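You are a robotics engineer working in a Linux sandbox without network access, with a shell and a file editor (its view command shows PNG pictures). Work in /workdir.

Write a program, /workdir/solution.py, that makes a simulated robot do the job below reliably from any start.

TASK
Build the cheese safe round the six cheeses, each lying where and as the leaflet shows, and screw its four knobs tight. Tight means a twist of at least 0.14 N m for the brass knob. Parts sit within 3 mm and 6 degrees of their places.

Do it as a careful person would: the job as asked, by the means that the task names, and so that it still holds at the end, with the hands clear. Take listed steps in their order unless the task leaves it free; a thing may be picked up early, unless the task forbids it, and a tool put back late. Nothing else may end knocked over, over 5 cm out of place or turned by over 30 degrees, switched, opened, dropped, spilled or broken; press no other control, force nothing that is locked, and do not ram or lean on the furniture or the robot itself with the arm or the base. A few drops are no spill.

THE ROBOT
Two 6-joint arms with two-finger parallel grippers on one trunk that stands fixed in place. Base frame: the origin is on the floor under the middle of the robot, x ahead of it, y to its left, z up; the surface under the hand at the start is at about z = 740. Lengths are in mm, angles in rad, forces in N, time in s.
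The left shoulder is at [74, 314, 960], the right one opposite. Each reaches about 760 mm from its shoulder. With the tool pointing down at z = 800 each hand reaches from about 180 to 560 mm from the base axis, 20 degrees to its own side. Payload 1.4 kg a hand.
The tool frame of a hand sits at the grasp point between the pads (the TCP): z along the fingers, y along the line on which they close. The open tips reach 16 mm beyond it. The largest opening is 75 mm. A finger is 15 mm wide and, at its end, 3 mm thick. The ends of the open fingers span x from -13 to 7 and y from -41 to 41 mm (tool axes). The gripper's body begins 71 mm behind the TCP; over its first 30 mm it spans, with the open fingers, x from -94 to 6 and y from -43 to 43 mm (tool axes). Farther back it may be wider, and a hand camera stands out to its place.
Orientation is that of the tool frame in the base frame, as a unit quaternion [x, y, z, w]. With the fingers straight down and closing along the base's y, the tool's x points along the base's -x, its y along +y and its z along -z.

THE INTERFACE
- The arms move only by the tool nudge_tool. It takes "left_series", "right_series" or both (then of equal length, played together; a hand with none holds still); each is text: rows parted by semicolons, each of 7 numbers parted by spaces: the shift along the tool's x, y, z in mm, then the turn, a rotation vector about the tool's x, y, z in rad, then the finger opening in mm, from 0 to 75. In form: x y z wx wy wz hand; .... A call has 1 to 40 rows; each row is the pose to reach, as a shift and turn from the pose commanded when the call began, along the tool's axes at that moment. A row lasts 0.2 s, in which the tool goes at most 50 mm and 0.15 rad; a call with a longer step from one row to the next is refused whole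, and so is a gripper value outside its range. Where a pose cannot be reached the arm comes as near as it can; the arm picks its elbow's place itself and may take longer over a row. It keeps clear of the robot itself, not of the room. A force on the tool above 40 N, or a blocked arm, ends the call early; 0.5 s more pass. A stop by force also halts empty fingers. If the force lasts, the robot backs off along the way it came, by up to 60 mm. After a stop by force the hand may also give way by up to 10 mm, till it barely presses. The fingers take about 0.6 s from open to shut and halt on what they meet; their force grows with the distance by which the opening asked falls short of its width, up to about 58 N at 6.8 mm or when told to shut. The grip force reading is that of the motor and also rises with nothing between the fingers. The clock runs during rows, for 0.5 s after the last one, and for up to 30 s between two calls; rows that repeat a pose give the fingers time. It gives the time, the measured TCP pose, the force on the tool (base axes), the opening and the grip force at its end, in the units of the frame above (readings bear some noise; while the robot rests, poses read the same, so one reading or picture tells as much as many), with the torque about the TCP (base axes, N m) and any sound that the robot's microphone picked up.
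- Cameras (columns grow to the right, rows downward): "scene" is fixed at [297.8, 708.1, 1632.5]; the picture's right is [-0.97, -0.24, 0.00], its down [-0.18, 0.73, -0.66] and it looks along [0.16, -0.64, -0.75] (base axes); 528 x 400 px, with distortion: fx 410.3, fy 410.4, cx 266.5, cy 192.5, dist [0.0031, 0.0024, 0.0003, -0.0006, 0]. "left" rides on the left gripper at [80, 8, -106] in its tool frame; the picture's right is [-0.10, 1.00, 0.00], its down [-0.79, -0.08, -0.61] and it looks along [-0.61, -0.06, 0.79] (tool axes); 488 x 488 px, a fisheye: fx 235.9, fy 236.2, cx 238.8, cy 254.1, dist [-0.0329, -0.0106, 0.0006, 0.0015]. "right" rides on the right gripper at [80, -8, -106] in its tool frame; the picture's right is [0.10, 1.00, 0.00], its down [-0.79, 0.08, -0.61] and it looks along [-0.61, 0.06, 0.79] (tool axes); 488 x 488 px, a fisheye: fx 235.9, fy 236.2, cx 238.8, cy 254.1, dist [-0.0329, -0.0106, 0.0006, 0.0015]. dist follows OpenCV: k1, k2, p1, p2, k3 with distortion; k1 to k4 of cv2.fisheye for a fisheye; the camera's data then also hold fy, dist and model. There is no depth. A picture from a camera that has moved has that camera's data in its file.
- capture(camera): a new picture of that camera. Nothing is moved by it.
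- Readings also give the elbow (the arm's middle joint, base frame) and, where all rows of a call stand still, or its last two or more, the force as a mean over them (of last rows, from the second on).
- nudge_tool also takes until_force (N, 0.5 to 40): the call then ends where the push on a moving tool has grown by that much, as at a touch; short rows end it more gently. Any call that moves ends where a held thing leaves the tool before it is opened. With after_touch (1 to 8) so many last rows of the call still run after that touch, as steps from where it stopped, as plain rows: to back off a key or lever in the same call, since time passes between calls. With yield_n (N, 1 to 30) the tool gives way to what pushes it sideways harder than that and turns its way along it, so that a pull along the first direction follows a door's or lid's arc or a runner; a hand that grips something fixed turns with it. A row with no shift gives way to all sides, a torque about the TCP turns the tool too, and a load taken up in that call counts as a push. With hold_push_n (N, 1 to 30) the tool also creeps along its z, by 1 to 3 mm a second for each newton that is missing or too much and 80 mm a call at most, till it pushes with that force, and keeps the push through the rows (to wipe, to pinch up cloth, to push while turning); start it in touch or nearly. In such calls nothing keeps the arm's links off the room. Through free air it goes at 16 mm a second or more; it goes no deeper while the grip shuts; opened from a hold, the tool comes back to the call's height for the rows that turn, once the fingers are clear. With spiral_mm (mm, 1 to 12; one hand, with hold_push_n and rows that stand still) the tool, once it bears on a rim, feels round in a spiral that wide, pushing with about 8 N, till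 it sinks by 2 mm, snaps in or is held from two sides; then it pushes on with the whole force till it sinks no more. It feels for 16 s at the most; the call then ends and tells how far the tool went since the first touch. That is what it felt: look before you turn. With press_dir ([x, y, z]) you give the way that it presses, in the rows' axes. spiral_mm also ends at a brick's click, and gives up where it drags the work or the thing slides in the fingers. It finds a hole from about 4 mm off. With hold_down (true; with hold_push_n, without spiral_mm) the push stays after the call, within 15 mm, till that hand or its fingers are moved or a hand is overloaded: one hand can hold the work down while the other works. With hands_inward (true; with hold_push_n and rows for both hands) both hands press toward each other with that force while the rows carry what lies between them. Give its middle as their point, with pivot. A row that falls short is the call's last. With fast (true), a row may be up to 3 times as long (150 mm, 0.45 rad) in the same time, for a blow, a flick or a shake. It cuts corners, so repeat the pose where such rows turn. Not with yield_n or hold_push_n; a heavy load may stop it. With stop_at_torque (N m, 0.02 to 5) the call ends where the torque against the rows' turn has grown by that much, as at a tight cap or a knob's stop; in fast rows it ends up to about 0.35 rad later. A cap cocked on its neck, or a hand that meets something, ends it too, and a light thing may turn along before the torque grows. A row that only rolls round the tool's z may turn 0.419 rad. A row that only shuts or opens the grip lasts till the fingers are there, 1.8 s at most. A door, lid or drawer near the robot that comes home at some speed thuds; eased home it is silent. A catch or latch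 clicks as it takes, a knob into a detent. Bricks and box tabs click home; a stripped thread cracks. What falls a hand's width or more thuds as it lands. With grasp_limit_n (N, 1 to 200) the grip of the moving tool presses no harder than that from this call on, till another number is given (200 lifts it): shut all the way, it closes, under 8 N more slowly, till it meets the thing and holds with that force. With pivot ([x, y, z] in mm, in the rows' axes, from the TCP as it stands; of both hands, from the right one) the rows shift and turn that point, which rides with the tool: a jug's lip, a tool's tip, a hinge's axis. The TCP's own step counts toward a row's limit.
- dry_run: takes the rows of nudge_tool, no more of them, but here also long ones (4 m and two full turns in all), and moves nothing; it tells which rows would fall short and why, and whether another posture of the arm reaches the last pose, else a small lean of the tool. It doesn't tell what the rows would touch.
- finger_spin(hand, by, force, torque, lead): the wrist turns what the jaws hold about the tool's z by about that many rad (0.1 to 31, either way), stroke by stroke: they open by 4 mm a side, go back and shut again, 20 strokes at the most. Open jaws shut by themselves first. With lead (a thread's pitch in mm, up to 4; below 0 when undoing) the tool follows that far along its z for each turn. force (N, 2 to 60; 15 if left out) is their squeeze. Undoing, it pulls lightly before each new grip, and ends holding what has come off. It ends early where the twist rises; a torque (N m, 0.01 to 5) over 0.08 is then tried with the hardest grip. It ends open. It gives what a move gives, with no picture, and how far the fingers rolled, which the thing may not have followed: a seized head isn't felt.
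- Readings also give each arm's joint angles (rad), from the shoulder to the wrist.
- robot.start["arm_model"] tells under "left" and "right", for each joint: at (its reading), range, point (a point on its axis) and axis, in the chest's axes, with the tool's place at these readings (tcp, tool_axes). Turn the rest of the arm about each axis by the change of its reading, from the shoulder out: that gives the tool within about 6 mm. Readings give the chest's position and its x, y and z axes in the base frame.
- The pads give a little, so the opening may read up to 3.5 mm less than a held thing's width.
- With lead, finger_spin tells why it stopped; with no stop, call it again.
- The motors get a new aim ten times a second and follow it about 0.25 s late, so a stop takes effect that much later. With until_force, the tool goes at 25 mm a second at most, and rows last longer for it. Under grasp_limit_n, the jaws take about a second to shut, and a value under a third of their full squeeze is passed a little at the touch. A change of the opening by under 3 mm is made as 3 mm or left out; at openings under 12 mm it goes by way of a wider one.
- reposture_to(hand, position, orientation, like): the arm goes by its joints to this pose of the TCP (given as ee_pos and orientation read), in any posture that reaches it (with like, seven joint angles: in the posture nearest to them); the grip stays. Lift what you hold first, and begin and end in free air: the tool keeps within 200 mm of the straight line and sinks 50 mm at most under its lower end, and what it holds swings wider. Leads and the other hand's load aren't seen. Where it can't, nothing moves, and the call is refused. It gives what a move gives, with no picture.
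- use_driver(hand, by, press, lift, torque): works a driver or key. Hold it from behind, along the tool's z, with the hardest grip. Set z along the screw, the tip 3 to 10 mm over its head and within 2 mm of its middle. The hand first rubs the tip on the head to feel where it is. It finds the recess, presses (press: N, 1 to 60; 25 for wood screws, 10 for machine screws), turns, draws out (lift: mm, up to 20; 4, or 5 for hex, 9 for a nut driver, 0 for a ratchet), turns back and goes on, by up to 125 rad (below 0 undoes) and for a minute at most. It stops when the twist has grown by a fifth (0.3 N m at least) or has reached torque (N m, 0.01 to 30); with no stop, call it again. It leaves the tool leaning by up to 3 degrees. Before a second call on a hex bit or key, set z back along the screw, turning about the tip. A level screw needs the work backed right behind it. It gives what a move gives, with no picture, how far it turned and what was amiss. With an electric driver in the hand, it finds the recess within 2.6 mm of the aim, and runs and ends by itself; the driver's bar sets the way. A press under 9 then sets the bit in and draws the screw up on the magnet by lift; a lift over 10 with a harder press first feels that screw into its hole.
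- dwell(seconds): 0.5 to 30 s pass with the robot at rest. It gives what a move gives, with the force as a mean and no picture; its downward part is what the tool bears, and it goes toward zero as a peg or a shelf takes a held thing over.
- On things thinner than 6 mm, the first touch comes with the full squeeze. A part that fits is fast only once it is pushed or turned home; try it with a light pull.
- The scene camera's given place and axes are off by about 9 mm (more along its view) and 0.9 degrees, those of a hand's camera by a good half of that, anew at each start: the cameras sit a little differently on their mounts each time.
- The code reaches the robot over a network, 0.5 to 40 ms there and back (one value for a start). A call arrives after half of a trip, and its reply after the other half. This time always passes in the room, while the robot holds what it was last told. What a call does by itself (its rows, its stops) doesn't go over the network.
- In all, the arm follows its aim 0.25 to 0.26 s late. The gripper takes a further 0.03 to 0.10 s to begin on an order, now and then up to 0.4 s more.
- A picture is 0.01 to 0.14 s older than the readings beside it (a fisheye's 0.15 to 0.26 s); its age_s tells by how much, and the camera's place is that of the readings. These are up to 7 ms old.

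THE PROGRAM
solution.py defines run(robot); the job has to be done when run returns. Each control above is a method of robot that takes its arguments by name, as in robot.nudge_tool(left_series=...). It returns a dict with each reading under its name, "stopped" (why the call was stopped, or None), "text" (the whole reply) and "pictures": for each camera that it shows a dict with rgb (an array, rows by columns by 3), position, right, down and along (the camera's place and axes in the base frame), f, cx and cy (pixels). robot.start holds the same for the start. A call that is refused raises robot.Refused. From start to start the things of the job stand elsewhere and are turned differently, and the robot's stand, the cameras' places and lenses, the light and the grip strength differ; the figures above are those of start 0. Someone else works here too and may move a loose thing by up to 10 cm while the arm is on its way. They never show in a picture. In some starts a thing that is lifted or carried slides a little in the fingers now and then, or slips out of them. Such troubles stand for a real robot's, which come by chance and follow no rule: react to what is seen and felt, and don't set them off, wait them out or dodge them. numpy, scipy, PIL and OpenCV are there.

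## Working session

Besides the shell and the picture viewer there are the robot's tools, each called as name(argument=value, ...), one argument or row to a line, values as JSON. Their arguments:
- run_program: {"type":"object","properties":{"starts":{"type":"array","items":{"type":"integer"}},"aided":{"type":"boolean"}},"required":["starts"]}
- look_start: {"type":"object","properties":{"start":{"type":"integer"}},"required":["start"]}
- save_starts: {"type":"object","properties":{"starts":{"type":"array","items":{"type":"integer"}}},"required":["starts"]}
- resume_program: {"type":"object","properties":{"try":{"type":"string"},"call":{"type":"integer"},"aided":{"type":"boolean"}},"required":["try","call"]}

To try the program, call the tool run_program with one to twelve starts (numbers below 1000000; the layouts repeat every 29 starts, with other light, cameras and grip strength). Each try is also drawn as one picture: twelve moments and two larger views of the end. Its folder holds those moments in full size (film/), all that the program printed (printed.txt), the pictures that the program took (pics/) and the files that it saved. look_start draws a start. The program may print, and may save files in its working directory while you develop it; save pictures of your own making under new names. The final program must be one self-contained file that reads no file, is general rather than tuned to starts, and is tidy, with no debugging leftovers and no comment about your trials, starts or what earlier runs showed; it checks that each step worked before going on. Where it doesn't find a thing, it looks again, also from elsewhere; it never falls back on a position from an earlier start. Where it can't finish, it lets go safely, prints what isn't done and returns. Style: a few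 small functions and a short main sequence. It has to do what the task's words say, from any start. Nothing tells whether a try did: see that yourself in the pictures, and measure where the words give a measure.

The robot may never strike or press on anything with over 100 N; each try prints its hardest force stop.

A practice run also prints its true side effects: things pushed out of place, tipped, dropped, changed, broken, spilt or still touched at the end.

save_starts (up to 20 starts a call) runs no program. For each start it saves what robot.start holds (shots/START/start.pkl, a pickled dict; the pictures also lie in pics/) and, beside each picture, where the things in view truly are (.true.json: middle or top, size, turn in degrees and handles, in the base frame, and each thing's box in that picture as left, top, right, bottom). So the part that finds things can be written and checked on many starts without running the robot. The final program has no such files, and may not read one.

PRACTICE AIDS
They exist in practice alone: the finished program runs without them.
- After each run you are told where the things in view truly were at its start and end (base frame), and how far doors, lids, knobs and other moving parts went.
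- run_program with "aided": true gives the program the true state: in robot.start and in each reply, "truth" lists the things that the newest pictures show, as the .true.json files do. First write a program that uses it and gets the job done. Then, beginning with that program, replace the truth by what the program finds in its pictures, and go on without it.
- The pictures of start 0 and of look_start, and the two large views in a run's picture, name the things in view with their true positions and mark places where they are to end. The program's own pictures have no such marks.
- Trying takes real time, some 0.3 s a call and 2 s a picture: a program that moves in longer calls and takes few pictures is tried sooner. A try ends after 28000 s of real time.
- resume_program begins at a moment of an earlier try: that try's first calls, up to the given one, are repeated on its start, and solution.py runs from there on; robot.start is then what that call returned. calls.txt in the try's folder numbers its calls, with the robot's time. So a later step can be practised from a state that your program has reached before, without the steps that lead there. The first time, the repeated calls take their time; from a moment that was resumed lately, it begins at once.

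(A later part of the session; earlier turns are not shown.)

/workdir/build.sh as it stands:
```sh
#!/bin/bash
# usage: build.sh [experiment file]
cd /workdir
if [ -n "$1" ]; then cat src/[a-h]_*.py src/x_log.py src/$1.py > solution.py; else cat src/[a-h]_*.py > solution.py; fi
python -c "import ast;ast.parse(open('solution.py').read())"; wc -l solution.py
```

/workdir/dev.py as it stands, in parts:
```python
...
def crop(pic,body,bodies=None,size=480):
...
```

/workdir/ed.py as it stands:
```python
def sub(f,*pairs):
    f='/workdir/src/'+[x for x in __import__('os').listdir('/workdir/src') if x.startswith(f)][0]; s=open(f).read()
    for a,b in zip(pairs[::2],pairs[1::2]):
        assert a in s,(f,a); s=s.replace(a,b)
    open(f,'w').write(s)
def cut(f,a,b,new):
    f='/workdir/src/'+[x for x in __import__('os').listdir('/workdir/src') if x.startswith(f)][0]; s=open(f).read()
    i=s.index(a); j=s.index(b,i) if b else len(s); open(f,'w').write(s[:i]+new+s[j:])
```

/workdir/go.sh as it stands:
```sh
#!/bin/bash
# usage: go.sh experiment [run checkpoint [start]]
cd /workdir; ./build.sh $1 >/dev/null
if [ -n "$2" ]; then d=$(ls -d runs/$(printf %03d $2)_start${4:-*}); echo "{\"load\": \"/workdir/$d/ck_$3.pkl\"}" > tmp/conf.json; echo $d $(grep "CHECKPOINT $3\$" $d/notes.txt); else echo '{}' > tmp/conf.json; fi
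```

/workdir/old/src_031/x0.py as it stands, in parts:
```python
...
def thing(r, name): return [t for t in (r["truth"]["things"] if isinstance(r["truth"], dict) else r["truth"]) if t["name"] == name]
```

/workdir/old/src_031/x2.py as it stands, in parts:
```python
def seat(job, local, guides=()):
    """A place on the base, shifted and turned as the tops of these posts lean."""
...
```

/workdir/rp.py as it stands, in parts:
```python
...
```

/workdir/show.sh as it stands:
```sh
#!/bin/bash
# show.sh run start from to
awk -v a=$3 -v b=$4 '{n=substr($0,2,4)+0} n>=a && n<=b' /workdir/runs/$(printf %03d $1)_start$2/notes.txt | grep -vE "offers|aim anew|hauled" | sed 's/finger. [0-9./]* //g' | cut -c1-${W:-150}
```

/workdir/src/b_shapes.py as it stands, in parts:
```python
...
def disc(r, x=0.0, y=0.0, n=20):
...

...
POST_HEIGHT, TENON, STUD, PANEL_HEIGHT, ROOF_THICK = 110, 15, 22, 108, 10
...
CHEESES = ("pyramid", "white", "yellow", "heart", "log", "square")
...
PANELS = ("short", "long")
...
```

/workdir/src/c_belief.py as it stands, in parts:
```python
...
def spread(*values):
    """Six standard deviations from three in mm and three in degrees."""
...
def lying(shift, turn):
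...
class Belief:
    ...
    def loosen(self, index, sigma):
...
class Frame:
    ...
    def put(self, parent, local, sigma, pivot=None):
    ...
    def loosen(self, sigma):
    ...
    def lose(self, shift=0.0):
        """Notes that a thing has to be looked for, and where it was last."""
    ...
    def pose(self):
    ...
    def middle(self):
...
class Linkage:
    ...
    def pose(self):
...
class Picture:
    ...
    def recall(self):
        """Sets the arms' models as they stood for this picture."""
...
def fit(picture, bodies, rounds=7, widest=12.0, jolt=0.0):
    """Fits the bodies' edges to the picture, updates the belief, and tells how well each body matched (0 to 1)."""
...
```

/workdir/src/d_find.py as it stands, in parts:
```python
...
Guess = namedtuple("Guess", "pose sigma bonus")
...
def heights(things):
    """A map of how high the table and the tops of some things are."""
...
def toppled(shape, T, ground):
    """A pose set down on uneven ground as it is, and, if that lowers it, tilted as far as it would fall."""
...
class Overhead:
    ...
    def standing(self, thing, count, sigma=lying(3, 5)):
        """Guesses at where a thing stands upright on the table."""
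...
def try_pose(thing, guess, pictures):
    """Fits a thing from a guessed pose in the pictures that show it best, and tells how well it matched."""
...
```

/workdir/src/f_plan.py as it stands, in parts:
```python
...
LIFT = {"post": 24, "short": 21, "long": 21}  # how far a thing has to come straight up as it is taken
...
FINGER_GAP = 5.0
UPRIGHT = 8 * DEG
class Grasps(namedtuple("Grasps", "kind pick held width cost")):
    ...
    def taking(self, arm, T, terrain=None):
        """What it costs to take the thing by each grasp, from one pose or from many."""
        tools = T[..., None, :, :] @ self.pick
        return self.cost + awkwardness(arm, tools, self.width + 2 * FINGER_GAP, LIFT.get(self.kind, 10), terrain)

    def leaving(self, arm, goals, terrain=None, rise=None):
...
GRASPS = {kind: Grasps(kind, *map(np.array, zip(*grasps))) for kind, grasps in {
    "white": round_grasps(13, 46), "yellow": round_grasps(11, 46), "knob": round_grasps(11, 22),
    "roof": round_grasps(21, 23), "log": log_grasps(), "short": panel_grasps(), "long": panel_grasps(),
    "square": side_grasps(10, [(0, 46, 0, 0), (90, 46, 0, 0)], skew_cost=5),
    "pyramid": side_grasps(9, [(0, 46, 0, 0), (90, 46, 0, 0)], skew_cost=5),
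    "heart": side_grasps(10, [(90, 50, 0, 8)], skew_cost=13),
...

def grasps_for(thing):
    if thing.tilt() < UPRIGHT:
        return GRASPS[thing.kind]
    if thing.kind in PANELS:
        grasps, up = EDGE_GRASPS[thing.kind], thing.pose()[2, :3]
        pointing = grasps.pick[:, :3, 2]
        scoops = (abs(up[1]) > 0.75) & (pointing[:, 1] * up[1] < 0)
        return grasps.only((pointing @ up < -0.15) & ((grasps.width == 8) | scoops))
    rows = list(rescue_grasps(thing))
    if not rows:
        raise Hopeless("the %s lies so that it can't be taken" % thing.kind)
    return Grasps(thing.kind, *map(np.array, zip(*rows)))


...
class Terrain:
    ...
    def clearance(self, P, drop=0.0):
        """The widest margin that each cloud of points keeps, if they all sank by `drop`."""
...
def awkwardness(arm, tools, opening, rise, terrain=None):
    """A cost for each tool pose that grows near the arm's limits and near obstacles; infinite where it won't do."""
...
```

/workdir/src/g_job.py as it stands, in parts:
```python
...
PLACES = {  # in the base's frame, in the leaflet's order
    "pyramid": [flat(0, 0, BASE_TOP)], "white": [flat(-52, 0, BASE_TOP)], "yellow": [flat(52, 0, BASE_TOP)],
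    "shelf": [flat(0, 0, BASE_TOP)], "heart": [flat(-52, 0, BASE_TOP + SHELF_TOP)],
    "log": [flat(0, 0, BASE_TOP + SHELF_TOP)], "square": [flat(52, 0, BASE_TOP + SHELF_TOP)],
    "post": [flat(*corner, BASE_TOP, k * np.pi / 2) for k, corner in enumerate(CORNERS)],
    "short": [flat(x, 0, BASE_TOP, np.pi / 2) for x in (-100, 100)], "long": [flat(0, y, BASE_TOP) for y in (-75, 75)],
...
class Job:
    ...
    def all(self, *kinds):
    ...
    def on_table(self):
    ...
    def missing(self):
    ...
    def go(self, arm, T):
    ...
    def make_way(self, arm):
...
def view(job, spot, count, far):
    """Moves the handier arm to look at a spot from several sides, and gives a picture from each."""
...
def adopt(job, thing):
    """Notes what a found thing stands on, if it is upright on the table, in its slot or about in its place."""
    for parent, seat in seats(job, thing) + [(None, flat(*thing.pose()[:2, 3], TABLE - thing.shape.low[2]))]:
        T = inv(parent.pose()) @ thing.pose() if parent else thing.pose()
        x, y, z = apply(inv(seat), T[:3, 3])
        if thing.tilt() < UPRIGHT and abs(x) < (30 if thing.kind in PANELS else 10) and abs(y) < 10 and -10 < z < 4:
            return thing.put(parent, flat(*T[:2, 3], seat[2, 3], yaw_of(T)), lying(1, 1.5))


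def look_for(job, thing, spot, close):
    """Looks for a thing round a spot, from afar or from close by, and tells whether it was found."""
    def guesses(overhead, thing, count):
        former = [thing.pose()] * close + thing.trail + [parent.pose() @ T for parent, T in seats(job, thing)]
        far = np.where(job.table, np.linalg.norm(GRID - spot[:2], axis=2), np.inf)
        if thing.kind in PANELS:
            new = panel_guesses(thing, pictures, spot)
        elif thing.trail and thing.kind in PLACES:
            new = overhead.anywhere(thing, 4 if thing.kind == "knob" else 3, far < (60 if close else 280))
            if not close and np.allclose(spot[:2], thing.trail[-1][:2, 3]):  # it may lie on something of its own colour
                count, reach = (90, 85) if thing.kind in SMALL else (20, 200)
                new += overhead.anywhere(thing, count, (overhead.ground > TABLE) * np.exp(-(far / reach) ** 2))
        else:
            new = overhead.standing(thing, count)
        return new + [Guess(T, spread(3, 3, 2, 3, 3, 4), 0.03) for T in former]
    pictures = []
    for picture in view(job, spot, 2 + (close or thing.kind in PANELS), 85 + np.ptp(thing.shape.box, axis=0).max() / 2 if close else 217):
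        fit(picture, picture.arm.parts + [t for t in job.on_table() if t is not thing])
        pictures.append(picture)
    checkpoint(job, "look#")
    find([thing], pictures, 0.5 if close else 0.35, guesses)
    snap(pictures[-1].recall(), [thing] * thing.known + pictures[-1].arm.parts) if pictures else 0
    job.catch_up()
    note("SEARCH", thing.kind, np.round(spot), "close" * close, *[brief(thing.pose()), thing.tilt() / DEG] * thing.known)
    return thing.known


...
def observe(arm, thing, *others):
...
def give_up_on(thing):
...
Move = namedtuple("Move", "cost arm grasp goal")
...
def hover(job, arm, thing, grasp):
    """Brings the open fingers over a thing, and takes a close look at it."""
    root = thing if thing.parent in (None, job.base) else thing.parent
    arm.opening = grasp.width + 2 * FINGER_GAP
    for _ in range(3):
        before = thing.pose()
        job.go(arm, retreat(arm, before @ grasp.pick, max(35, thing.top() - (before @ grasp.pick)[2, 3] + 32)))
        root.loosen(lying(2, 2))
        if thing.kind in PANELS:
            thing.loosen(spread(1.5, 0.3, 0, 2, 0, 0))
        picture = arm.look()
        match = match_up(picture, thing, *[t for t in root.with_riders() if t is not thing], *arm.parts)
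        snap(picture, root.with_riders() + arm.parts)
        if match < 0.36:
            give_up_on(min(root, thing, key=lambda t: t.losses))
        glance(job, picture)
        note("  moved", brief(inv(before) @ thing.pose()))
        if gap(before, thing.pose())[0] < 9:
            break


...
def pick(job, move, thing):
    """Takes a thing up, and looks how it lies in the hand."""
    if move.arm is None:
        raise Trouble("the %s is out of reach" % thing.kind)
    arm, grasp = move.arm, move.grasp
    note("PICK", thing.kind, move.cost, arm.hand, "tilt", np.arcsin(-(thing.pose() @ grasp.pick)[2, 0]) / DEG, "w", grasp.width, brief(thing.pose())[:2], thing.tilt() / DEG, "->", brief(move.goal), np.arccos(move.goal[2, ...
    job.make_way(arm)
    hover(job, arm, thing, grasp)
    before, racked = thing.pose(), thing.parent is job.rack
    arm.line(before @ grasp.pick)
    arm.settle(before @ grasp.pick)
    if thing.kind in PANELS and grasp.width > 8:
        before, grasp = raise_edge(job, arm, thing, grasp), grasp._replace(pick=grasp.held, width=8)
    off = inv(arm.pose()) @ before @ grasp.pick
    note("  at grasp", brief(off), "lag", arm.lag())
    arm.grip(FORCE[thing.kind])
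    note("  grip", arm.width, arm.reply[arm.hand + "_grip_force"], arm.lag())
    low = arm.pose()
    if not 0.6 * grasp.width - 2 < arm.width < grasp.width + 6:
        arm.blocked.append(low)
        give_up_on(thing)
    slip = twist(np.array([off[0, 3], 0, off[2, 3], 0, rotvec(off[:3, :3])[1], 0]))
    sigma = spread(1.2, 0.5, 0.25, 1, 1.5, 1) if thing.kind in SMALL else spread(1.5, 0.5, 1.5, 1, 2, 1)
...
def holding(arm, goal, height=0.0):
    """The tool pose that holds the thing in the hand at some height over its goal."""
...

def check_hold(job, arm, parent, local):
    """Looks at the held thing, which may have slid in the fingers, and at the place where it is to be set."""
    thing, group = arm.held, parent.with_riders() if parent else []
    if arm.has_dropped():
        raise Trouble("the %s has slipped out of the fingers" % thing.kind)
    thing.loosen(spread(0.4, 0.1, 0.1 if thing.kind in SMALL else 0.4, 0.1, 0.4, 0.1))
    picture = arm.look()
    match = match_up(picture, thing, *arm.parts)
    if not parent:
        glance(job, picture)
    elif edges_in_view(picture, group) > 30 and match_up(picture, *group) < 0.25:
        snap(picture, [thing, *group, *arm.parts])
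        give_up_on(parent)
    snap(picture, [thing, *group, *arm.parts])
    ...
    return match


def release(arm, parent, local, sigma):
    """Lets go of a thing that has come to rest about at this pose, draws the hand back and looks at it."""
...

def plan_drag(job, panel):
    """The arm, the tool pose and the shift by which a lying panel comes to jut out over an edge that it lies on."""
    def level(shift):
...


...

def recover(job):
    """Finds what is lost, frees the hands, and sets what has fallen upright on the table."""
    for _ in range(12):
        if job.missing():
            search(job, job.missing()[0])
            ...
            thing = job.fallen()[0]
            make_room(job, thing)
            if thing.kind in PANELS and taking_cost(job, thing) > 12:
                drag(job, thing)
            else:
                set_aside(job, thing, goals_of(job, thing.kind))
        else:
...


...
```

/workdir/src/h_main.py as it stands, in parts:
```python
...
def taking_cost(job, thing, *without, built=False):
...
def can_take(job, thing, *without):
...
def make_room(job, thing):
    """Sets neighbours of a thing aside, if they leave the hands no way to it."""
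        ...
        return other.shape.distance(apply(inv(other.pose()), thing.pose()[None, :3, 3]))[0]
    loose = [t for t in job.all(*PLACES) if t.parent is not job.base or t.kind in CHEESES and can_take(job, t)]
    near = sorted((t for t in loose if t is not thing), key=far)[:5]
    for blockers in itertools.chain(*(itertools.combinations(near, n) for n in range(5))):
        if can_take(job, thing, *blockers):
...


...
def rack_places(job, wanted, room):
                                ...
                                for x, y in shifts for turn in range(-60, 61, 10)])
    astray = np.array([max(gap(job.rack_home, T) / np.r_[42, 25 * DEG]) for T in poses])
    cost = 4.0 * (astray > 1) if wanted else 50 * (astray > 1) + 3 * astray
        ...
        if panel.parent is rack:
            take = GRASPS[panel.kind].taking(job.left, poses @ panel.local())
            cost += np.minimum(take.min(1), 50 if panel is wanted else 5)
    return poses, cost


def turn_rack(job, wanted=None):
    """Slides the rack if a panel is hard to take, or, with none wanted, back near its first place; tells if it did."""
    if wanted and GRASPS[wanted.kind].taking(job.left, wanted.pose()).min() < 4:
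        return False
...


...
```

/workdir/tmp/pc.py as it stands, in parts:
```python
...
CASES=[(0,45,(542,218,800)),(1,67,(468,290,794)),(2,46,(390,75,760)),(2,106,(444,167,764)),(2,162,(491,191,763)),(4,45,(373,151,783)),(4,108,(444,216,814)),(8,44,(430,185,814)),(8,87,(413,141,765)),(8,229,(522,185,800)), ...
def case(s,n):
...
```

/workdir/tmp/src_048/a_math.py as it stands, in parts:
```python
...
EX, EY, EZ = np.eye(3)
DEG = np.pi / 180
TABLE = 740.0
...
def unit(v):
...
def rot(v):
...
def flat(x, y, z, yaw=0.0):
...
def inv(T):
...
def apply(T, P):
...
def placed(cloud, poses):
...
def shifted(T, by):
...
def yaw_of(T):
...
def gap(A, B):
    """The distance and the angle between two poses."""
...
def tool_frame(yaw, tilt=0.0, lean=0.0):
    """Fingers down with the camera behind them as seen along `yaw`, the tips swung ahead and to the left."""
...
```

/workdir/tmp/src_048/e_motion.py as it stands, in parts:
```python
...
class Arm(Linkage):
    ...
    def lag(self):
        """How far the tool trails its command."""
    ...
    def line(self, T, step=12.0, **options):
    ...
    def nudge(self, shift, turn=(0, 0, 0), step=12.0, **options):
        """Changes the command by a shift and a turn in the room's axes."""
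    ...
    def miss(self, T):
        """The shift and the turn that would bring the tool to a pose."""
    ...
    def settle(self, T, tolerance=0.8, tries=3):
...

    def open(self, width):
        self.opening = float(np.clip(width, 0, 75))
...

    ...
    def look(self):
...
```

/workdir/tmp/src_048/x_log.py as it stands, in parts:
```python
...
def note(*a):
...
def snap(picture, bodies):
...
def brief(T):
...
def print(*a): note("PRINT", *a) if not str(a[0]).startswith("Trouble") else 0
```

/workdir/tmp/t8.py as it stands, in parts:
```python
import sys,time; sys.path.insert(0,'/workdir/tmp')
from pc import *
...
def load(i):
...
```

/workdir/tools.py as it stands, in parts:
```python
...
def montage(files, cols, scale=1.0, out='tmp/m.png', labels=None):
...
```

```bash
cd /workdir && export OMP_NUM_THREADS=1; grep -h "touch" runs/049_start{8,26}/notes.txt | cut -c1-110 | head -12; cat > tmp/e1.py <<'E'
import sys; sys.path.insert(0,'/workdir')
from ed import *
cut('g','def plan_drag','def recover','''def drags(job, panel, terrain):
    """Spots on a fallen panel, shifts by which to draw them, and what it would then cost to take the panel.

    A steep panel is drawn upright by its top edge; a lying one till it juts out over an edge, for a finger to get under.
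    """
    def level(shift):
        return apply(toppled(panel.shape, shifted(start, shift), ground)[-1], panel.shape.middle)[2]
    start, grasps, ground = panel.pose(), grasps_for(panel), heights([t for t in job.standing() if t is not panel])
    if panel.tilt() < 37 * DEG:
        top = PANEL_HEIGHT * start[:3, 2]
        yield start[:3, 3] + top + 3 * EZ, np.append(-top[:2], max(PANEL_HEIGHT - 8 - top[2], 0)), 0
    for shift in np.vstack([disc(far, n=12) for far in (15, 30, 45, 60, 80)]) @ np.eye(2, 3):
        way = placed(panel.shape.cloud, np.array([shifted(start, t * shift) for t in (0.4, 0.7, 1)]))
        if abs(start[2, 1]) > 0.9 and terrain.clearance(way, -4).min() and abs(level(shift + 15 * unit(shift)) - level(0)) < 3:
            take = min(grasps.taking(arm, shifted(start, shift), terrain).min() for arm in job.arms)
            yield panel.middle() + 4 * EZ, shift, take + np.linalg.norm(shift) / 40


def plan_drag(job, panel):
    """The arm, the tool pose and the shift that make a fallen panel clearly easier to take, if any do."""
    terrain, best = job.terrain(panel), Move(taking_cost(job, panel) - 5, None, None, None)
    for spot, shift, take in drags(job, panel, terrain) if best.cost > 4 and panel.tilt() > UPRIGHT else ():
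        tools = np.array([pose(spot, tool_frame(yaw * DEG, tilt * DEG)) @ pose((-6, 0, -16))
                          for yaw in range(0, 360, 8) for tilt in range(0, 46, 9)])
        uneven = 40 * np.abs(tools[:, :3, 1] @ panel.pose()[:3, 1])
        for arm in job.arms:
            cost = take + uneven + sum(awkwardness(arm, T, 24, 30, terrain) for T in (tools, shifted(tools, shift))) / 2
            best = min(best, Move(cost.min(), arm, tools[cost.argmin()], shift), key=lambda move: move.cost)
    return best


def drag(job, panel, move):
    """Draws a panel along under the fingertips, after a close look at it."""
    arm, before = move.arm, panel.middle()
    note("DRAG", arm.hand, move.goal, move.cost, panel.tilt() / DEG)
    arm.opening = 24.0
    job.make_way(arm)
    job.go(arm, shifted(move.grasp, 35 * EZ))
    panel.loosen(lying(2, 2))
    if observe(arm, panel) < 0.36:
        give_up_on(panel)
    tool = shifted(move.grasp, panel.middle() - before + 4 * EZ)
    arm.line(tool, 7)
    arm.settle(tool)
    arm.sink(3)
    snap(arm.look(), [panel])
    goal = shifted(arm.pose(), move.goal)
    arm.nudge(move.goal, step=4)
    for _ in range(2):
        arm.nudge(arm.miss(goal)[0] * (0.6, 0.6, 0), step=4)
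    note("  dragged", arm.miss(goal)[0], arm.lag(), arm.reply[arm.hand + "_wrist_force"])
    snap(arm.look(), [panel])
    panel.lose(move.goal)
    arm.line(shifted(arm.pose(), 40 * EZ), 6)


''')
sub('g','''            make_room(job, thing)
            if thing.kind in PANELS and taking_cost(job, thing) > 12:
                drag(job, thing)
            else:
                set_aside''','''            if thing.kind in PANELS and (move := plan_drag(job, thing)).arm:
                drag(job, thing, move)
            else:
                make_room(job, thing)
                set_aside''','''    for _ in range(12):
        if job.missing():''','''    for _ in range(16):
        if job.missing():''',
'''        if thing.tilt() < UPRIGHT and abs(x) < (30 if thing.kind in PANELS else 10) and abs(y) < 10 and -10 < z < 4:
            return thing.put(parent, flat(*T[:2, 3], seat[2, 3], yaw_of(T)), lying(1, 1.5))''',
'''        lean = np.clip(T[2, 1], -0.13, 0.13) * (parent is job.rack)  # as far as a slot allows
        near = abs(x) < (30 if thing.kind in PANELS else 10) and abs(y) < 10 and -10 < z < 4
        if near and thing.tilt() < UPRIGHT + abs(lean) / 2:
            local = flat(*T[:2, 3], seat[2, 3], yaw_of(T)) @ pose(R=rot(lean * EX))
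            return thing.put(parent, local, lying(1, 1.5))''',
'''    arm.line(before @ grasp.pick)
    arm.settle(before @ grasp.pick)
''','''    arm.line(before @ grasp.pick)
    if racked and thing.tilt() > 3 * DEG:
        before = flat(*before[:3, 3], yaw_of(before))
        arm.line(before @ grasp.pick, 4)
    arm.settle(before @ grasp.pick)
''',
'''    pictures = []
    for picture in view(job, spot, 2 + (close or thing.kind in PANELS), 85 + np.ptp(thing.shape.box, axis=0).max() / 2 if close else 217):
        fit(picture, picture.arm.parts + [t for t in job.on_table() if t is not thing])
''','''    pictures, far = [], 85 + np.ptp(thing.shape.box, axis=0).max() / 2 if close else 217
    jostled = [t for t in job.all(*PANELS) if t.parent is job.rack and job.rack.known and thing.kind in PANELS]
    for panel in jostled:
        panel.loosen(spread(2, 0, 0, 3, 0, 0))
    for picture in view(job, spot, 2 + (close or thing.kind in PANELS), far):
        fit(picture, picture.arm.parts + jostled + [t for t in job.on_table() if t is not thing])
''',
'''    check_hold(job, arm, parent, local)
    arm.line(holding(arm, goal(), 5), 8)
''','''    check_hold(job, arm, parent, local)
    if thing.kind in PANELS:  # seen edge on, it may hang higher or lower than it seems
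        arm.line(holding(arm, goal(), 16), 8)
        arm.settle(holding(arm, goal(), 15), 0.5, 4)
        arm.sink(5)
        note("  down", brief(inv(goal()) @ thing.pose()), "lag", arm.lag())
        return release(arm, None, flat(*thing.pose()[:2, 3], TABLE, yaw_of(thing.pose())), lying(3, 2))
    arm.line(holding(arm, goal(), 5), 8)
''')
sub('e','''    def open(self, width):''','''    def sink(self, press):
        """Lowers the tool in small steps till it bears on something, with its command so many mm beyond."""
        free = self.lag()[2]
        for _ in range(24):
            if self.lag()[2] > min(free, 0) - press:
                self.nudge(-1.5 * EZ)
                note("  touch", self.pose()[:3, 3], self.lag())

    def open(self, width):''')
sub('f','''    if thing.tilt() < UPRIGHT:
        return GRASPS''','''    if thing.parent or thing.tilt() < UPRIGHT:
        return GRASPS''','(abs(up[1]) > 0.75) &','(abs(up[1]) > 0.6 * np.abs(pointing[:, 1])) &')
sub('h','''    loose = [t for t in job.all(*PLACES) if t.parent is not job.base or t.kind in CHEESES and can_take(job, t)]
''','''    loose = [t for t in job.all(*PLACES) if t.parent is not job.base or t.kind in CHEESES and can_take(job, t)]
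    loose = [t for t in loose if not (thing.kind in PANELS and t.kind in PANELS) or can_take(job, t)]
''')
E
python3 tmp/e1.py; ./build.sh x2; cat > tmp/t9.py <<'E'
import sys,time; sys.path.insert(0,'/workdir/tmp')
from t8 import *
for i in F:
    job,t=load(i); t0=time.time(); m=plan_drag(job,t)
    print(i,'tilt %.0f take %.1f'%(t.tilt()/DEG,taking_cost(job,t)), m.arm and (m.arm.hand,round(m.cost,1),m.goal.round(),m.grasp[:3,2].round(2)),'%.0fs'%(time.time()-t0),flush=True)
E
timeout 570 python3 tmp/t9.py
```

```text
[ 166   550]   touch [0.5  0.59 2.54] [-0.51 -0.73 -0.96] [0.2, -0.3, 2.0]
[ 167   552]   touch [0.4  0.58 2.14] [-0.41 -0.73 -2.06] [-1.5, 1.1, 4.4]
[ 168   553]   touch [0.31 0.58 2.03] [-0.31 -0.72 -3.45] [-0.5, 0.0, 6.6]
[ 169   554]   touch [0.21 0.57 1.64] [-0.21 -0.73 -4.55] [-2.0, 0.4, 9.5]
[ 124   402]   touch [-0.6  -0.77  2.51] [ 0.7   0.76 -0.82] [-1.3, -0.4, 1.5]
[ 125   404]   touch [-0.7  -0.38  2.13] [ 0.8   0.37 -1.94] [-1.3, 1.0, 3.5]
[ 126   405]   touch [-0.79 -0.58  1.37] [ 0.89  0.57 -2.68] [-0.8, 0.2, 6.3]
[ 127   406]   touch [-0.87 -1.44  0.74] [ 0.98  1.43 -3.53] [-1.7, -0.1, 11.0]
[ 128   407]   touch [-0.87 -0.86  0.82] [ 0.99  0.85 -5.11] [-1.0, 0.8, 13.5]
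[ 195   614]   touch [0.15 0.28 2.93] [-0.16 -0.28 -1.3 ] [0.0, -0.2, 1.2]
[ 196   615]   touch [0.06 0.26 1.54] [-0.07 -0.27 -1.4 ] [0.8, 0.6, 5.1]
[ 197   616]   touch [-0.23 -0.89  1.15] [ 0.22  0.89 -2.5 ] [0.9, -0.2, 5.1]
2716 solution.py
2 tilt 72 take 5.7 None 0s
3 tilt 90 take 4.8 None 0s
4 tilt 90 take 15.1 ('left', np.float64(8.6), array([-31., -53.,   0.]), array([ 0.5 ,  0.31, -0.81])) 2s
5 tilt 39 take 3.9 None 0s
8 tilt 88 take 8.5 None 0s
10 tilt 49 take 7.4 None 0s
11 tilt 64 take 17.4 None 0s
12 tilt 34 take 5.1 None 0s
14 tilt 25 take 4.2 None 0s
15 tilt 17 take 3.1 None 0s
17 tilt 89 take 16.6 ('left', np.float64(11.5), array([-13.,   8.,   0.]), array([ 0.03,  0.15, -0.99])) 1s
18 tilt 94 take 18.3 ('left', np.float64(8.2), array([ 15., -27.,   0.]), array([ 0.2 , -0.41, -0.89])) 2s
19 tilt 93 take 14.9 ('left', np.float64(8.2), array([ -0., -31.,   0.]), array([ 0.31, -0.64, -0.71])) 3s
21 tilt 24 take 5.1 None 0s
22 tilt 22 take 5.6 None 0s
24 tilt 22 take 5.7 None 0s
25 tilt 91 take inf ('left', np.float64(9.0), array([-23., -40.,   0.]), array([ 0.6 ,  0.37, -0.71])) 2s
```

```bash
cd /workdir && export OMP_NUM_THREADS=1; cat > tmp/t10.py <<'E'
import sys,time; sys.path.insert(0,'/workdir/tmp')
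from pc import *
F=pickle.load(open('tmp/found.pkl','rb')); ims=[]
for i in (10,12,14,21,22,24):
    s,n,c=CASES[i]; job,t,pics=case(s,n)
    J=[p for p in job.all(*PANELS) if p.parent is job.rack]
    for p in J: p.loosen(spread(2,0,0,3,0,0))
    for p in pics: fit(p.recall(),p.arm.parts+J+job.on_table())
    m=try_pose(t,Guess(F[i][1],spread(4,4,4,5,5,4),0),pics)
    g=grasps_for(t); cc=np.array([g.taking(arm,t.pose(),job.terrain(t)) for arm in job.arms]); a,k=np.unravel_index(cc.argmin(),cc.shape)
    L=inv(job.rack.pose())
    print(i,'%.2f'%m,[(round(p.local()[1,3]),round(p.local()[2,1]/DEG,1)) for p in J],'top',apply(L@t.pose(),108*EZ).round(),'take %.1f w %.0f'%(cc.min(),g.width[k]),apply(L@t.pose()@g.pick[k],16*EZ).round(),(L@t.pose()@g.pick[k])[:3,2].round(2))
    ims+=[crop(p.recall(),t,[t]+J[:1],size=300) for p in pics]
montage(ims,6)
E
timeout 570 python3 tmp/t10.py | sed 's/np.float64//g'
```

```text
10 0.74 [(58, (-4.3))] top [-47.  61.  92.] take 9.2 w 34 [-129.   46.   72.] [-0.36  0.02 -0.93]
12 0.70 [(58, (-2.8))] top [  3.  64. 119.] take 5.8 w 34 [ 3. 54. 94.] [-0.03  0.26 -0.96]
14 0.58 [(20, (-4.3)), (57, (-0.5))] top [  6.  22. 119.] take 7.8 w 24 [ 6. 18. 96.] [-0.02  0.28 -0.96]
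21 0.63 [(58, (-4.7))] top [ 14.  61. 119.] take 8.2 w 24 [14. 56. 96.] [ 0.01  0.27 -0.96]
22 0.71 [(20, (-0.2)), (-19, (-1.1)), (57, (-0.5))] top [ 19. -23. 120.] take 5.8 w 17 [ 74. -15. 100.] [-0.02  0.1  -0.99]
24 0.63 [(19, (-0.6)), (-19, (-3.1)), (57, (-0.2))] top [ -6. -17. 117.] take 8.2 w 24 [-59. -21.  94.] [ 0.34  0.29 -0.89]
```

View /workdir/tmp/m.png

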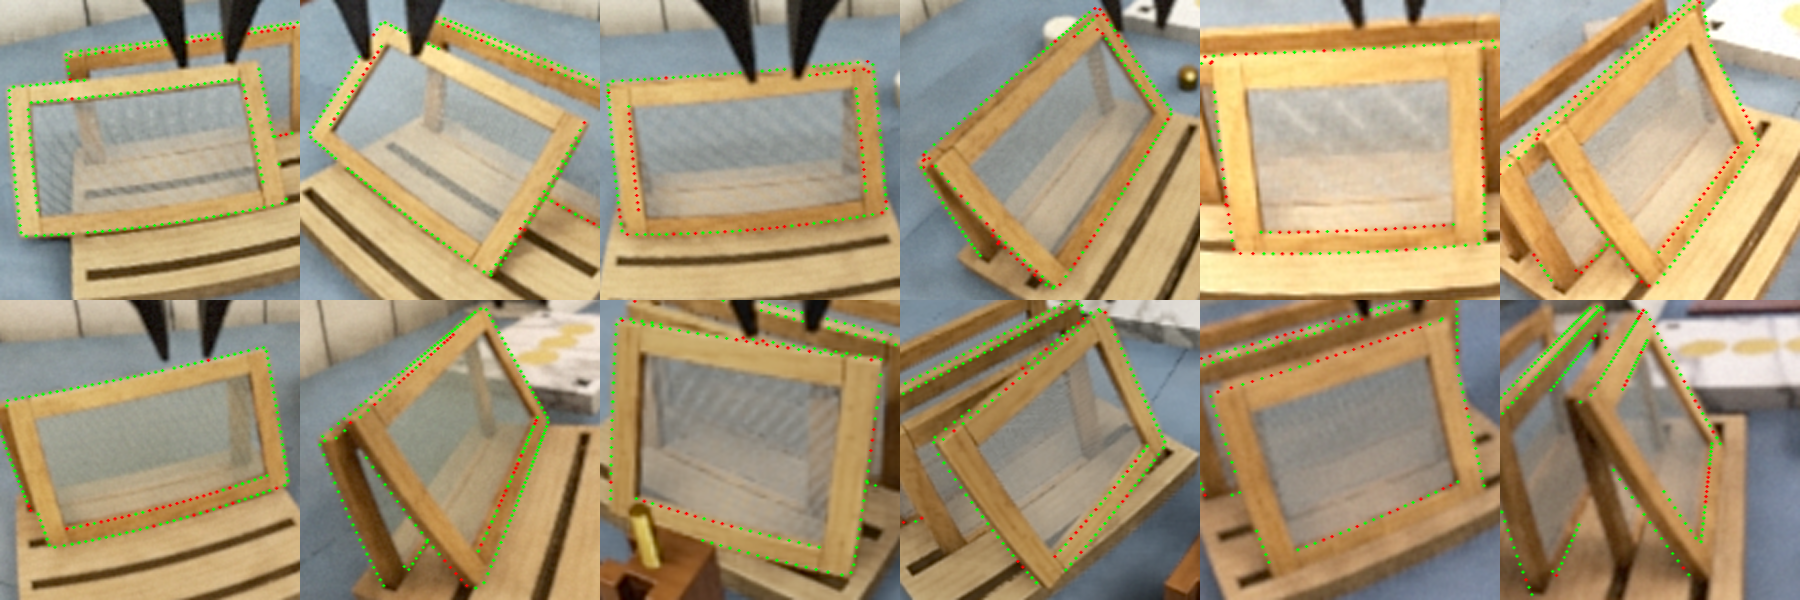

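```bash
cd /workdir && export OMP_NUM_THREADS=1; cat > tmp/e1.py <<'E'
import sys; sys.path.insert(0,'/workdir')
from ed import *
sub('f','''        return self.cost + awkwardness(arm, tools, self.width + 2 * FINGER_GAP, LIFT.get(self.kind, 10), terrain)
''','''        cost = self.cost + awkwardness(arm, tools, self.width + 2 * FINGER_GAP, LIFT.get(self.kind, 10), terrain)
        if terrain and self.kind in PANELS:  # no neighbour may come between the fingers as well
            tips = 16 * EZ + np.multiply.outer(self.width, np.linspace(-0.6 * EY, 0.6 * EY, 7))
            cost[terrain.clearance(placed(tips, tools), -10) == 0] = np.inf
        return cost
''')
E
python3 tmp/e1.py; ./build.sh x2; timeout 570 python3 tmp/t9.py | sed 's/np.float64//g; s/array//g' | grep -E "^(10|11|12|14|21|22|24) "
```

```text
2720 solution.py
10 tilt 49 take 9.3 None 0s
11 tilt 64 take 17.4 None 0s
12 tilt 34 take 20.4 ('left', (0.9), ([-60.,   1.,  10.]), ([ 0.59,  0.  , -0.81])) 0s
14 tilt 25 take 13.3 ('left', (1.2), ([-45.,   2.,   2.]), ([ 0.59,  0.  , -0.81])) 0s
21 tilt 24 take 7.8 None 0s
22 tilt 22 take 5.8 None 0s
24 tilt 22 take 10.3 ('left', (3.1), ([-41.,  -3.,   0.]), ([ 0.71,  0.  , -0.71])) 0s
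```

```bash
cd /workdir && export OMP_NUM_THREADS=1; sed -i 's/cost\[terrain.clearance(placed(tips, tools), -10) == 0\]/cost[terrain.clearance(placed(tips, tools), -20) < 7]/' src/f_plan.py; ./build.sh x2; timeout 570 python3 tmp/t9.py | sed 's/np.float64//g; s/array//g' | cut -c1-80; W=170 ./show.sh 49 23 230 270 | grep -v "see \|moved\|grip\|at grasp\|in hand\|over\|down\|left at" | head; W=170 ./show.sh 49 26 71 76; W=170 ./show.sh 49 11 196 200
```

```text
2720 solution.py
2 tilt 72 take 5.7 None 0s
3 tilt 90 take 4.8 None 0s
4 tilt 90 take 15.1 ('left', (8.6), ([-31., -53.,   0.]), ([ 0.5 ,  0.31, -0.81]
5 tilt 39 take 3.9 None 0s
8 tilt 88 take 8.5 None 0s
10 tilt 49 take 9.3 None 0s
11 tilt 64 take 17.4 None 0s
12 tilt 34 take 10.2 ('left', (0.9), ([-60.,   1.,  10.]), ([ 0.59,  0.  , -0.81
14 tilt 25 take 4.2 None 0s
15 tilt 17 take 3.1 None 0s
17 tilt 89 take 16.6 ('left', (11.5), ([-13.,   8.,   0.]), ([ 0.03,  0.15, -0.9
18 tilt 94 take 18.3 ('left', (8.2), ([ 15., -27.,   0.]), ([ 0.2 , -0.41, -0.89
19 tilt 93 take 14.9 ('left', (8.2), ([ -0., -31.,   0.]), ([ 0.31, -0.64, -0.71
21 tilt 24 take 5.1 None 0s
22 tilt 22 take 5.6 None 0s
24 tilt 22 take 5.7 None 0s
25 tilt 91 take inf ('left', (9.0), ([-23., -40.,   0.]), ([ 0.6 ,  0.37, -0.71]
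[ 230   553] EXP OK
[ 230   553] RACK 50.0 7.77 [ -2. -35.  20.] l 29 -6
[ 230   553] CHECKPOINT cleared
[ 240   576]   in socket [0.62 0.28 1.82] [ 0.01 -0.01 -0.  ] [-0.18 -0.85 -2.45]
[ 250   590]   slid to [629.6 172.2 740.   -0.   -0.  -68.7] [621.1 173.6 740.1   0.2   0.1 -65.9] [629.2 172.  741.4   1.1  -1.5 -66.9]
[ 250   590] TROUBLE the long is out of reach
[ 250   590] RACK 50.0 7.67 [ -2. -35.  20.] l 29 -6
[ 250   590] CHECKPOINT cleared
[ 260   610]   in socket [0.31 0.89 0.3 ] [-0. -0.  0.] [ 0.21 -1.21 -2.08]
[ 270   624]   slid to [629.5 172.1 740.   -0.   -0.  -68.1] [621.1 173.6 740.1   0.2   0.1 -65.9] [629.4 171.5 741.9   0.9  -1.5 -67.1]
[  71   206]   see right 0.61: short 0.70/112 WIDE3 0.59 
[  71   206]   left at [19.6  1.8 -0.1  0.   0.1 -0.3]
[  71   206] EXP OK
[  71   206] PICK short 3.56 left tilt 19.93 w 8 [528.6 262.2] 0.14 -> [371.8  -1.5 890.    0.    0.   -6.6] 0.26 19.98
[  74   219]   see left 0.57: short 0.59/72 panel rack 0.78/218 long 0.81/165 long 0.86/121  
[  74   219]   moved [ 1.1 -0.  -0.3 -4.2  0.   0.1]
[  75   221] TROUBLE something is in the way of the left hand
[  76   224] PICK short 8.8 left tilt 20.06 w 8 [528.2 261.2] 4.28 -> [374.1  85.8 890.    0.    0.  148.7] 0.26 19.98
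[ 196   614] EXP TRUE [(array([548., 311., 808.]), [759.0, 856.0], -88.0), (array([578., 316., 800.]), [746.0, 854.0], -88.0)] [590. 314. 744.]
[ 196   614] CHECKPOINT found196
[ 196   614] EXP NOT DONE a panel lies so that it can't be taken
[ 196   614] CHECKPOINT failed196
[ 196   614] PICK long 4.65 left tilt 19.71 w 8 [571.5 314.6] 0.77 -> [376.4  56.8 890.    0.    0.   93.3] 0.26 19.98
[ 198   636]   see left 0.40: long 0.49/136 panel rack 0.61/305 WIDE2 0.31 
[ 198   636]   moved [-1.1  1.  -0.1 -4.8  0.   0.2]
[ 199   639] TROUBLE something is in the way of the left hand
[ 200   641] RACK 50.0 50.0
[ 200   641] TROUBLE the long is out of reach
[ 200   641] RACK 50.0 50.0
[ 200   641] TROUBLE the long is out of reach
[ 200   641] RACK 50.0 50.0
[ 200   641] TROUBLE the long is out of reach
[ 200   641] RACK 50.0 50.0
[ 200   641] TROUBLE the long is out of reach
[ 200   641] RACK 50.0 50.0
[ 200   641] TROUBLE the long is out of reach
[ 200   641] RACK 50.0 50.0
[ 200   641] TROUBLE the long is out of reach
[ 200   641] RACK 50.0 50.0
[ 200   641] TROUBLE the long is out of reach
[ 200   641] EXP NOT DONE a step failed time and again
[ 200   641] CHECKPOINT failed200
[ 200   641] RACK 50.0 50.0
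[ 200   641] TROUBLE the long is out of reach
[ 200   641] RACK 50.0 50.0
[ 200   641] TROUBLE the long is out of reach
[ 200   641] RACK 50.0 50.0
[ 200   641] TROUBLE the long is out of reach
[ 200   641] RACK 50.0 50.0
[ 200   641] TROUBLE the long is out of reach
[ 200   641] RACK 50.0 50.0
[ 200   641] TROUBLE the long is out of reach
[ 200   641] RACK 50.0 50.0
[ 200   641] TROUBLE the long is out of reach
[ 200   641] RACK 50.0 50.0
[ 200   641] TROUBLE the long is out of reach
[ 200   641] RACK 50.0 50.0
[ 200   641] TROUBLE the long is out of reach
[ 200   641] EXP NOT DONE a step failed time and again
[ 200   641] CHECKPOINT failed200
```

```bash
cd /workdir && export OMP_NUM_THREADS=1; grep -n "slid to\|\"RACK\"" src/h_main.py | cut -c1-260; awk '{n=substr($0,2,4)+0} n>=230 && n<=271' runs/049_start23/notes.txt | cut -c1-150 | uniq | head -40
```

```text
110:    note("  slid to", brief(thing.pose()), brief(goal), brief(T))
246:    note("RACK", cost[0], best.cost, *([brief(inv(job.rack_home) @ best.goal)[[0, 1, 5]].round(), best.arm.hand[0], round(best.grasp.pick[0, 3]), round(np.arcsin(best.grasp.pick[2, 1]) / DEG)] if best.arm else []))
[ 230   553]   see left 0.74: long 0.76/128 finger+ 0.70/64 finger- 0.68/64  
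[ 230   553]   left at [ 0.   0.6  0.  -0.   0.   0. ]
[ 230   553] EXP OK
[ 230   553] RACK 50.0 7.77 [ -2. -35.  20.] l 29 -6
[ 230   553] CHECKPOINT cleared
[ 233   568]   see left 0.77: panel rack 0.76/256 long 0.88/46 finger+ 0.85/64 finger- 0.86/64  
[ 233   568]   moved [ 0.2 -0.1 -0.   0.1  0.  -0.5]
[ 235   569]   see left 0.74: panel rack 0.73/239 long 0.89/37 finger+ 0.80/64 finger- 0.85/64  
[ 240   576]   in socket [0.62 0.28 1.82] [ 0.01 -0.01 -0.  ] [-0.18 -0.85 -2.45]
[ 243   580]   grip 15.2 [-1.58 -0.34 -1.35]
[ 244   582]   hauled 1.0 (np.float64(1.7), array([-2.15,  0.39,  1.7 ]), array([0.  , 0.03, 0.03]), [1.1, 1.7, 7.6], 15.0)
[ 245   584]   hauled 1 (np.float64(1.9), array([-1.96,  0.69,  1.8 ]), array([0.  , 0.03, 0.03]), [2.0, 3.2, 8.8], 15.0)
[ 246   586]   hauled 1 (np.float64(2.0), array([-2.12,  0.61,  1.81]), array([0.  , 0.02, 0.03]), [-2.2, 1.7, 4.4], 15.0)
[ 250   590]   see left 0.77: panel rack 0.77/252 long 0.80/51 finger+ 0.84/64 finger- 0.86/64  
[ 250   590]   slid to [629.6 172.2 740.   -0.   -0.  -68.7] [621.1 173.6 740.1   0.2   0.1 -65.9] [629.2 172.  741.4   1.1  -1.5 -66.9]
[ 250   590] TROUBLE the long is out of reach
[ 250   590] RACK 50.0 7.67 [ -2. -35.  20.] l 29 -6
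[ 250   590] CHECKPOINT cleared
[ 253   602]   see left 0.75: panel rack 0.74/261 long 0.83/50 finger+ 0.81/64 finger- 0.75/64  
[ 253   602]   moved [ 1.  -0.4 -0.2  0.1 -0.2 -0. ]
[ 255   604]   see left 0.75: panel rack 0.74/238 long 0.89/37 finger+ 0.80/64 finger- 0.77/64  
[ 260   610]   in socket [0.31 0.89 0.3 ] [-0. -0.  0.] [ 0.21 -1.21 -2.08]
[ 263   614]   grip 14.8 [-1.49 -1.59 -2.27]
[ 264   616]   hauled 1.0 (np.float64(2.4), array([-3.58,  0.81,  2.28]), array([0.01, 0.03, 0.03]), [2.1, 0.8, 7.0], 14.6)
[ 265   618]   hauled 1 (np.float64(3.2), array([-3.15,  1.11,  2.49]), array([0.  , 0.03, 0.03]), [1.9, 0.8, 6.6], 14.6)
[ 266   620]   hauled 1 (np.float64(3.8), array([-2.26,  1.22,  2.59]), array([0.01, 0.03, 0.02]), [2.6, 0.3, 6.2], 14.6)
[ 270   624]   see left 0.77: panel rack 0.77/254 long 0.81/55 finger+ 0.83/64 finger- 0.84/64  
[ 270   624]   slid to [629.5 172.1 740.   -0.   -0.  -68.1] [621.1 173.6 740.1   0.2   0.1 -65.9] [629.4 171.5 741.9   0.9  -1.5 -67.1]
[ 270   624] TROUBLE the long is out of reach
[ 270   624] RACK 7.46 7.46
[ 270   624] TROUBLE the long is out of reach
[ 270   624] RACK 7.46 7.46
[ 270   624] TROUBLE the long is out of reach
[ 270   624] RACK 7.46 7.46
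[ 270   624] TROUBLE the long is out of reach
[ 270   624] RACK 7.46 7.46
[ 270   624] TROUBLE the long is out of reach
[ 270   624] RACK 7.46 7.46
[ 270   624] TROUBLE the long is out of reach
[ 270   624] RACK 7.46 7.46
```

```bash
cd /workdir && export OMP_NUM_THREADS=1; cat > tmp/e1.py <<'E'
import sys; sys.path.insert(0,'/workdir')
from ed import *
sub('f','tools), -20) < 7]','tools), -10) < 4]',
'''def grasps_for(thing):
''','''def grasps_for(thing):
    if thing.parent and thing.kind in PANELS:  # one that tips in its slot is met by upright fingers
        grasps, bar = GRASPS[thing.kind], pose((PANEL_HEIGHT - 12) * EZ)
        return grasps._replace(pick=bar @ pose(R=rot(-thing.pose()[2, 1] * EX)) @ inv(bar) @ grasps.pick)
''')
sub('g','''        before = flat(*before[:3, 3], yaw_of(before))
        arm.line(before @ grasp.pick, 4)''','''        before, grasp = flat(*before[:3, 3], yaw_of(before)), grasp._replace(pick=grasp.held)
        arm.line(before @ grasp.pick, 4)''',
'''        if gap(before, thing.pose())[0] < 9:''','''        if gap(before @ grasp.pick, thing.pose() @ grasp.pick)[0] < 7:''')
sub('h','''            take = GRASPS[panel.kind].taking(job.left, poses @ panel.local())
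            cost += np.minimum(take.min(1), 50 if panel is wanted else 5)''',
'''            take = grasps_for(panel).taking(job.left, np.array([poses, short]) @ panel.local())
            cost += np.minimum(take.min(2), 50 if panel is wanted else 5).mean(0)''',
'''    astray = np.array(''','''    short = np.array([start, *shifted(poses[1:], 7 * EX)])
    astray = np.array(''',
'''if wanted and GRASPS[wanted.kind].taking(job.left''','''if wanted and grasps_for(wanted).taking(job.left''')
E
python3 tmp/e1.py; ./build.sh x2; cat src/x2.py; sed -n 1,200p fake.py | head -40 | cut -c1-160; df -h /workdir | tail -1; du -sh runs
```

```text
2724 solution.py
def experiment(robot, job):
    stage = json.load(open("/workdir/tmp/conf.json")).get("load", "ck_none.pkl").split("ck_")[-1][:-4]
    if job is None:
        job = Job(robot); survey(job); checkpoint(job, "survey")
    for arm in job.arms:
        arm.robot = robot; arm.reply = robot.start if stage != "none" else arm.reply
    try:
        if stage in ("none", "survey", "cleared"):
            bring_base(job); checkpoint(job, "based")
        build(job)
        finish(job)
        note("ALL DONE")
    except Hopeless as trouble:
        note("NOT DONE", trouble); checkpoint(job, "failed")
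    stand_clear(job)
    for t in job.things:
        if t.parent is job.base: note("final", t.kind, brief(t.local()))
"""Offline dry run of the planning with perfect arms: python fake.py run start [checkpoint]"""
import dev,sys,time
from dev import *
G=vars(dev); LOG=[]
class R:
    class Refused(Exception): pass
def play(moves,rest=1,**o):
    for arm,aims in moves.items():
        last=arm.aim
        for T in aims:
            d,a=gap(last,T); last=T
            assert d<=(150 if o.get('fast') else 50) and a<=(.45 if o.get('fast') else .15),(d,a)
            if leeway(ik(arm.side,T))<-.01 or gap(fk(arm.side,ik(arm.side,T)),T)[0]>1: raise Trouble('FAKE out of reach %.2f'%leeway(ik(arm.side,T)))
        G['simt']+=.2*(len(aims)+rest)+.5
        arm.aim=aims[-1]; w=arm.opening or getattr(arm,'want',21)
        arm.set_reading(ik(arm.side,arm.aim),w); arm.reply={arm.hand+'_moment':[0,0,.3],arm.hand+'_grip_force':0,arm.hand+'_wrist_force':[0,0,0]}
    if 'stop_at_torque' in o: G['simt']+=100; return True
    return False
def observe(arm,thing,*o): return .8
real_reach=dev.hover
def hover(job,arm,thing,g):
    real_reach(job,arm,thing,g); arm.want=g.width
real_screw=dev.screw
def screw(job,knob):
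    for a in job.arms: a.want=21
    real_screw(job,knob)
def search(job,t):
    T=t.trail[-1]; t.put(None,flat(*T[:2,3],TABLE-t.shape.low[2],yaw_of(T)) if T[2,2]>.7 else T,lying(1,1))
def note(*a):
    if str(a[0]).split()[0] in('PICK','TROUBLE','trouble','site','PULL','RACK','SCREW','NOT','SEARCH'): LOG.append(' '.join(str(round(float(x),1) if isinstance(
class P:
    def __init__(s,a): s.arm=a
Arm.look=lambda s:P(s)
G.update(glance=lambda *a:0,match_up=lambda *a,**k:.8,snap=lambda *a:0,STIFFNESS=1e9,check_hold=lambda *a:.8,play=play,observe=observe,hover=hover,screw=screw,n
def dry(run,s,name='survey'):
    job=ck(run,name,s); LOG.clear(); G['simt']=0; t=time.time()
    job.__dict__.setdefault("rack", job.things[4])
    for a in job.arms: a.robot=R; a.__dict__.setdefault('blocked',[])
    for th in job.missing(): print('missing',th.kind); job.things.remove(th)
    try:
/dev/vda        252G  3.7G   78G   5% /
2.0G	runs
```

```bash
cd /workdir && export OMP_NUM_THREADS=1; time timeout 500 python3 fake.py 49 23,0 2>&1 | tail -8 | cut -c1-400; ./go.sh x2
```

```text
23 ok picks 28 sim 1571 cpu 83 MB 296 ['site [ 663.6 -110.5  740.     0.    -0.    83.2] 402.8 -> [ 428. -148.  740.    0.    0.   90.] 61.2 623', 'PULL tow 1 100 41.8', 'site [ 629.8 -140.2  740.     0.     0.    83.2] 301.6 -> [ 428. -148.  740.    0.    0.   90.] 64.8 623', 'PULL 5 (np.int64(92), np.int64(100)) 2.2', 'site [ 428. -148.  740.    0.    0.   90.] 53.9 -> [ 428. -148.  740.    0.  
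0 ok picks 29 sim 1710 cpu 128 MB 298 ['site [681.7  15.5 740.   -0.    0.   -3.9] 434.1 -> [428. -58. 740.   0.   0. -90.] 71.3 702', 'PULL tow 1 4 45.9', 'site [646.2 -12.2 740.    0.    0.   -3.9] 368.0 -> [428. -22. 740.   0.   0. -90.] 74.4 702', 'PULL 1 (np.int64(97), np.int64(4)) 3.2', 'site [602.6 -14.1 740.    0.    0.  -21.1] 306.5 -> [428. -22. 740.   0.   0. -90.] 73.1 675', 'PULL tow 
real	3m32.501s
user	3m30.319s
sys	0m1.782s
```

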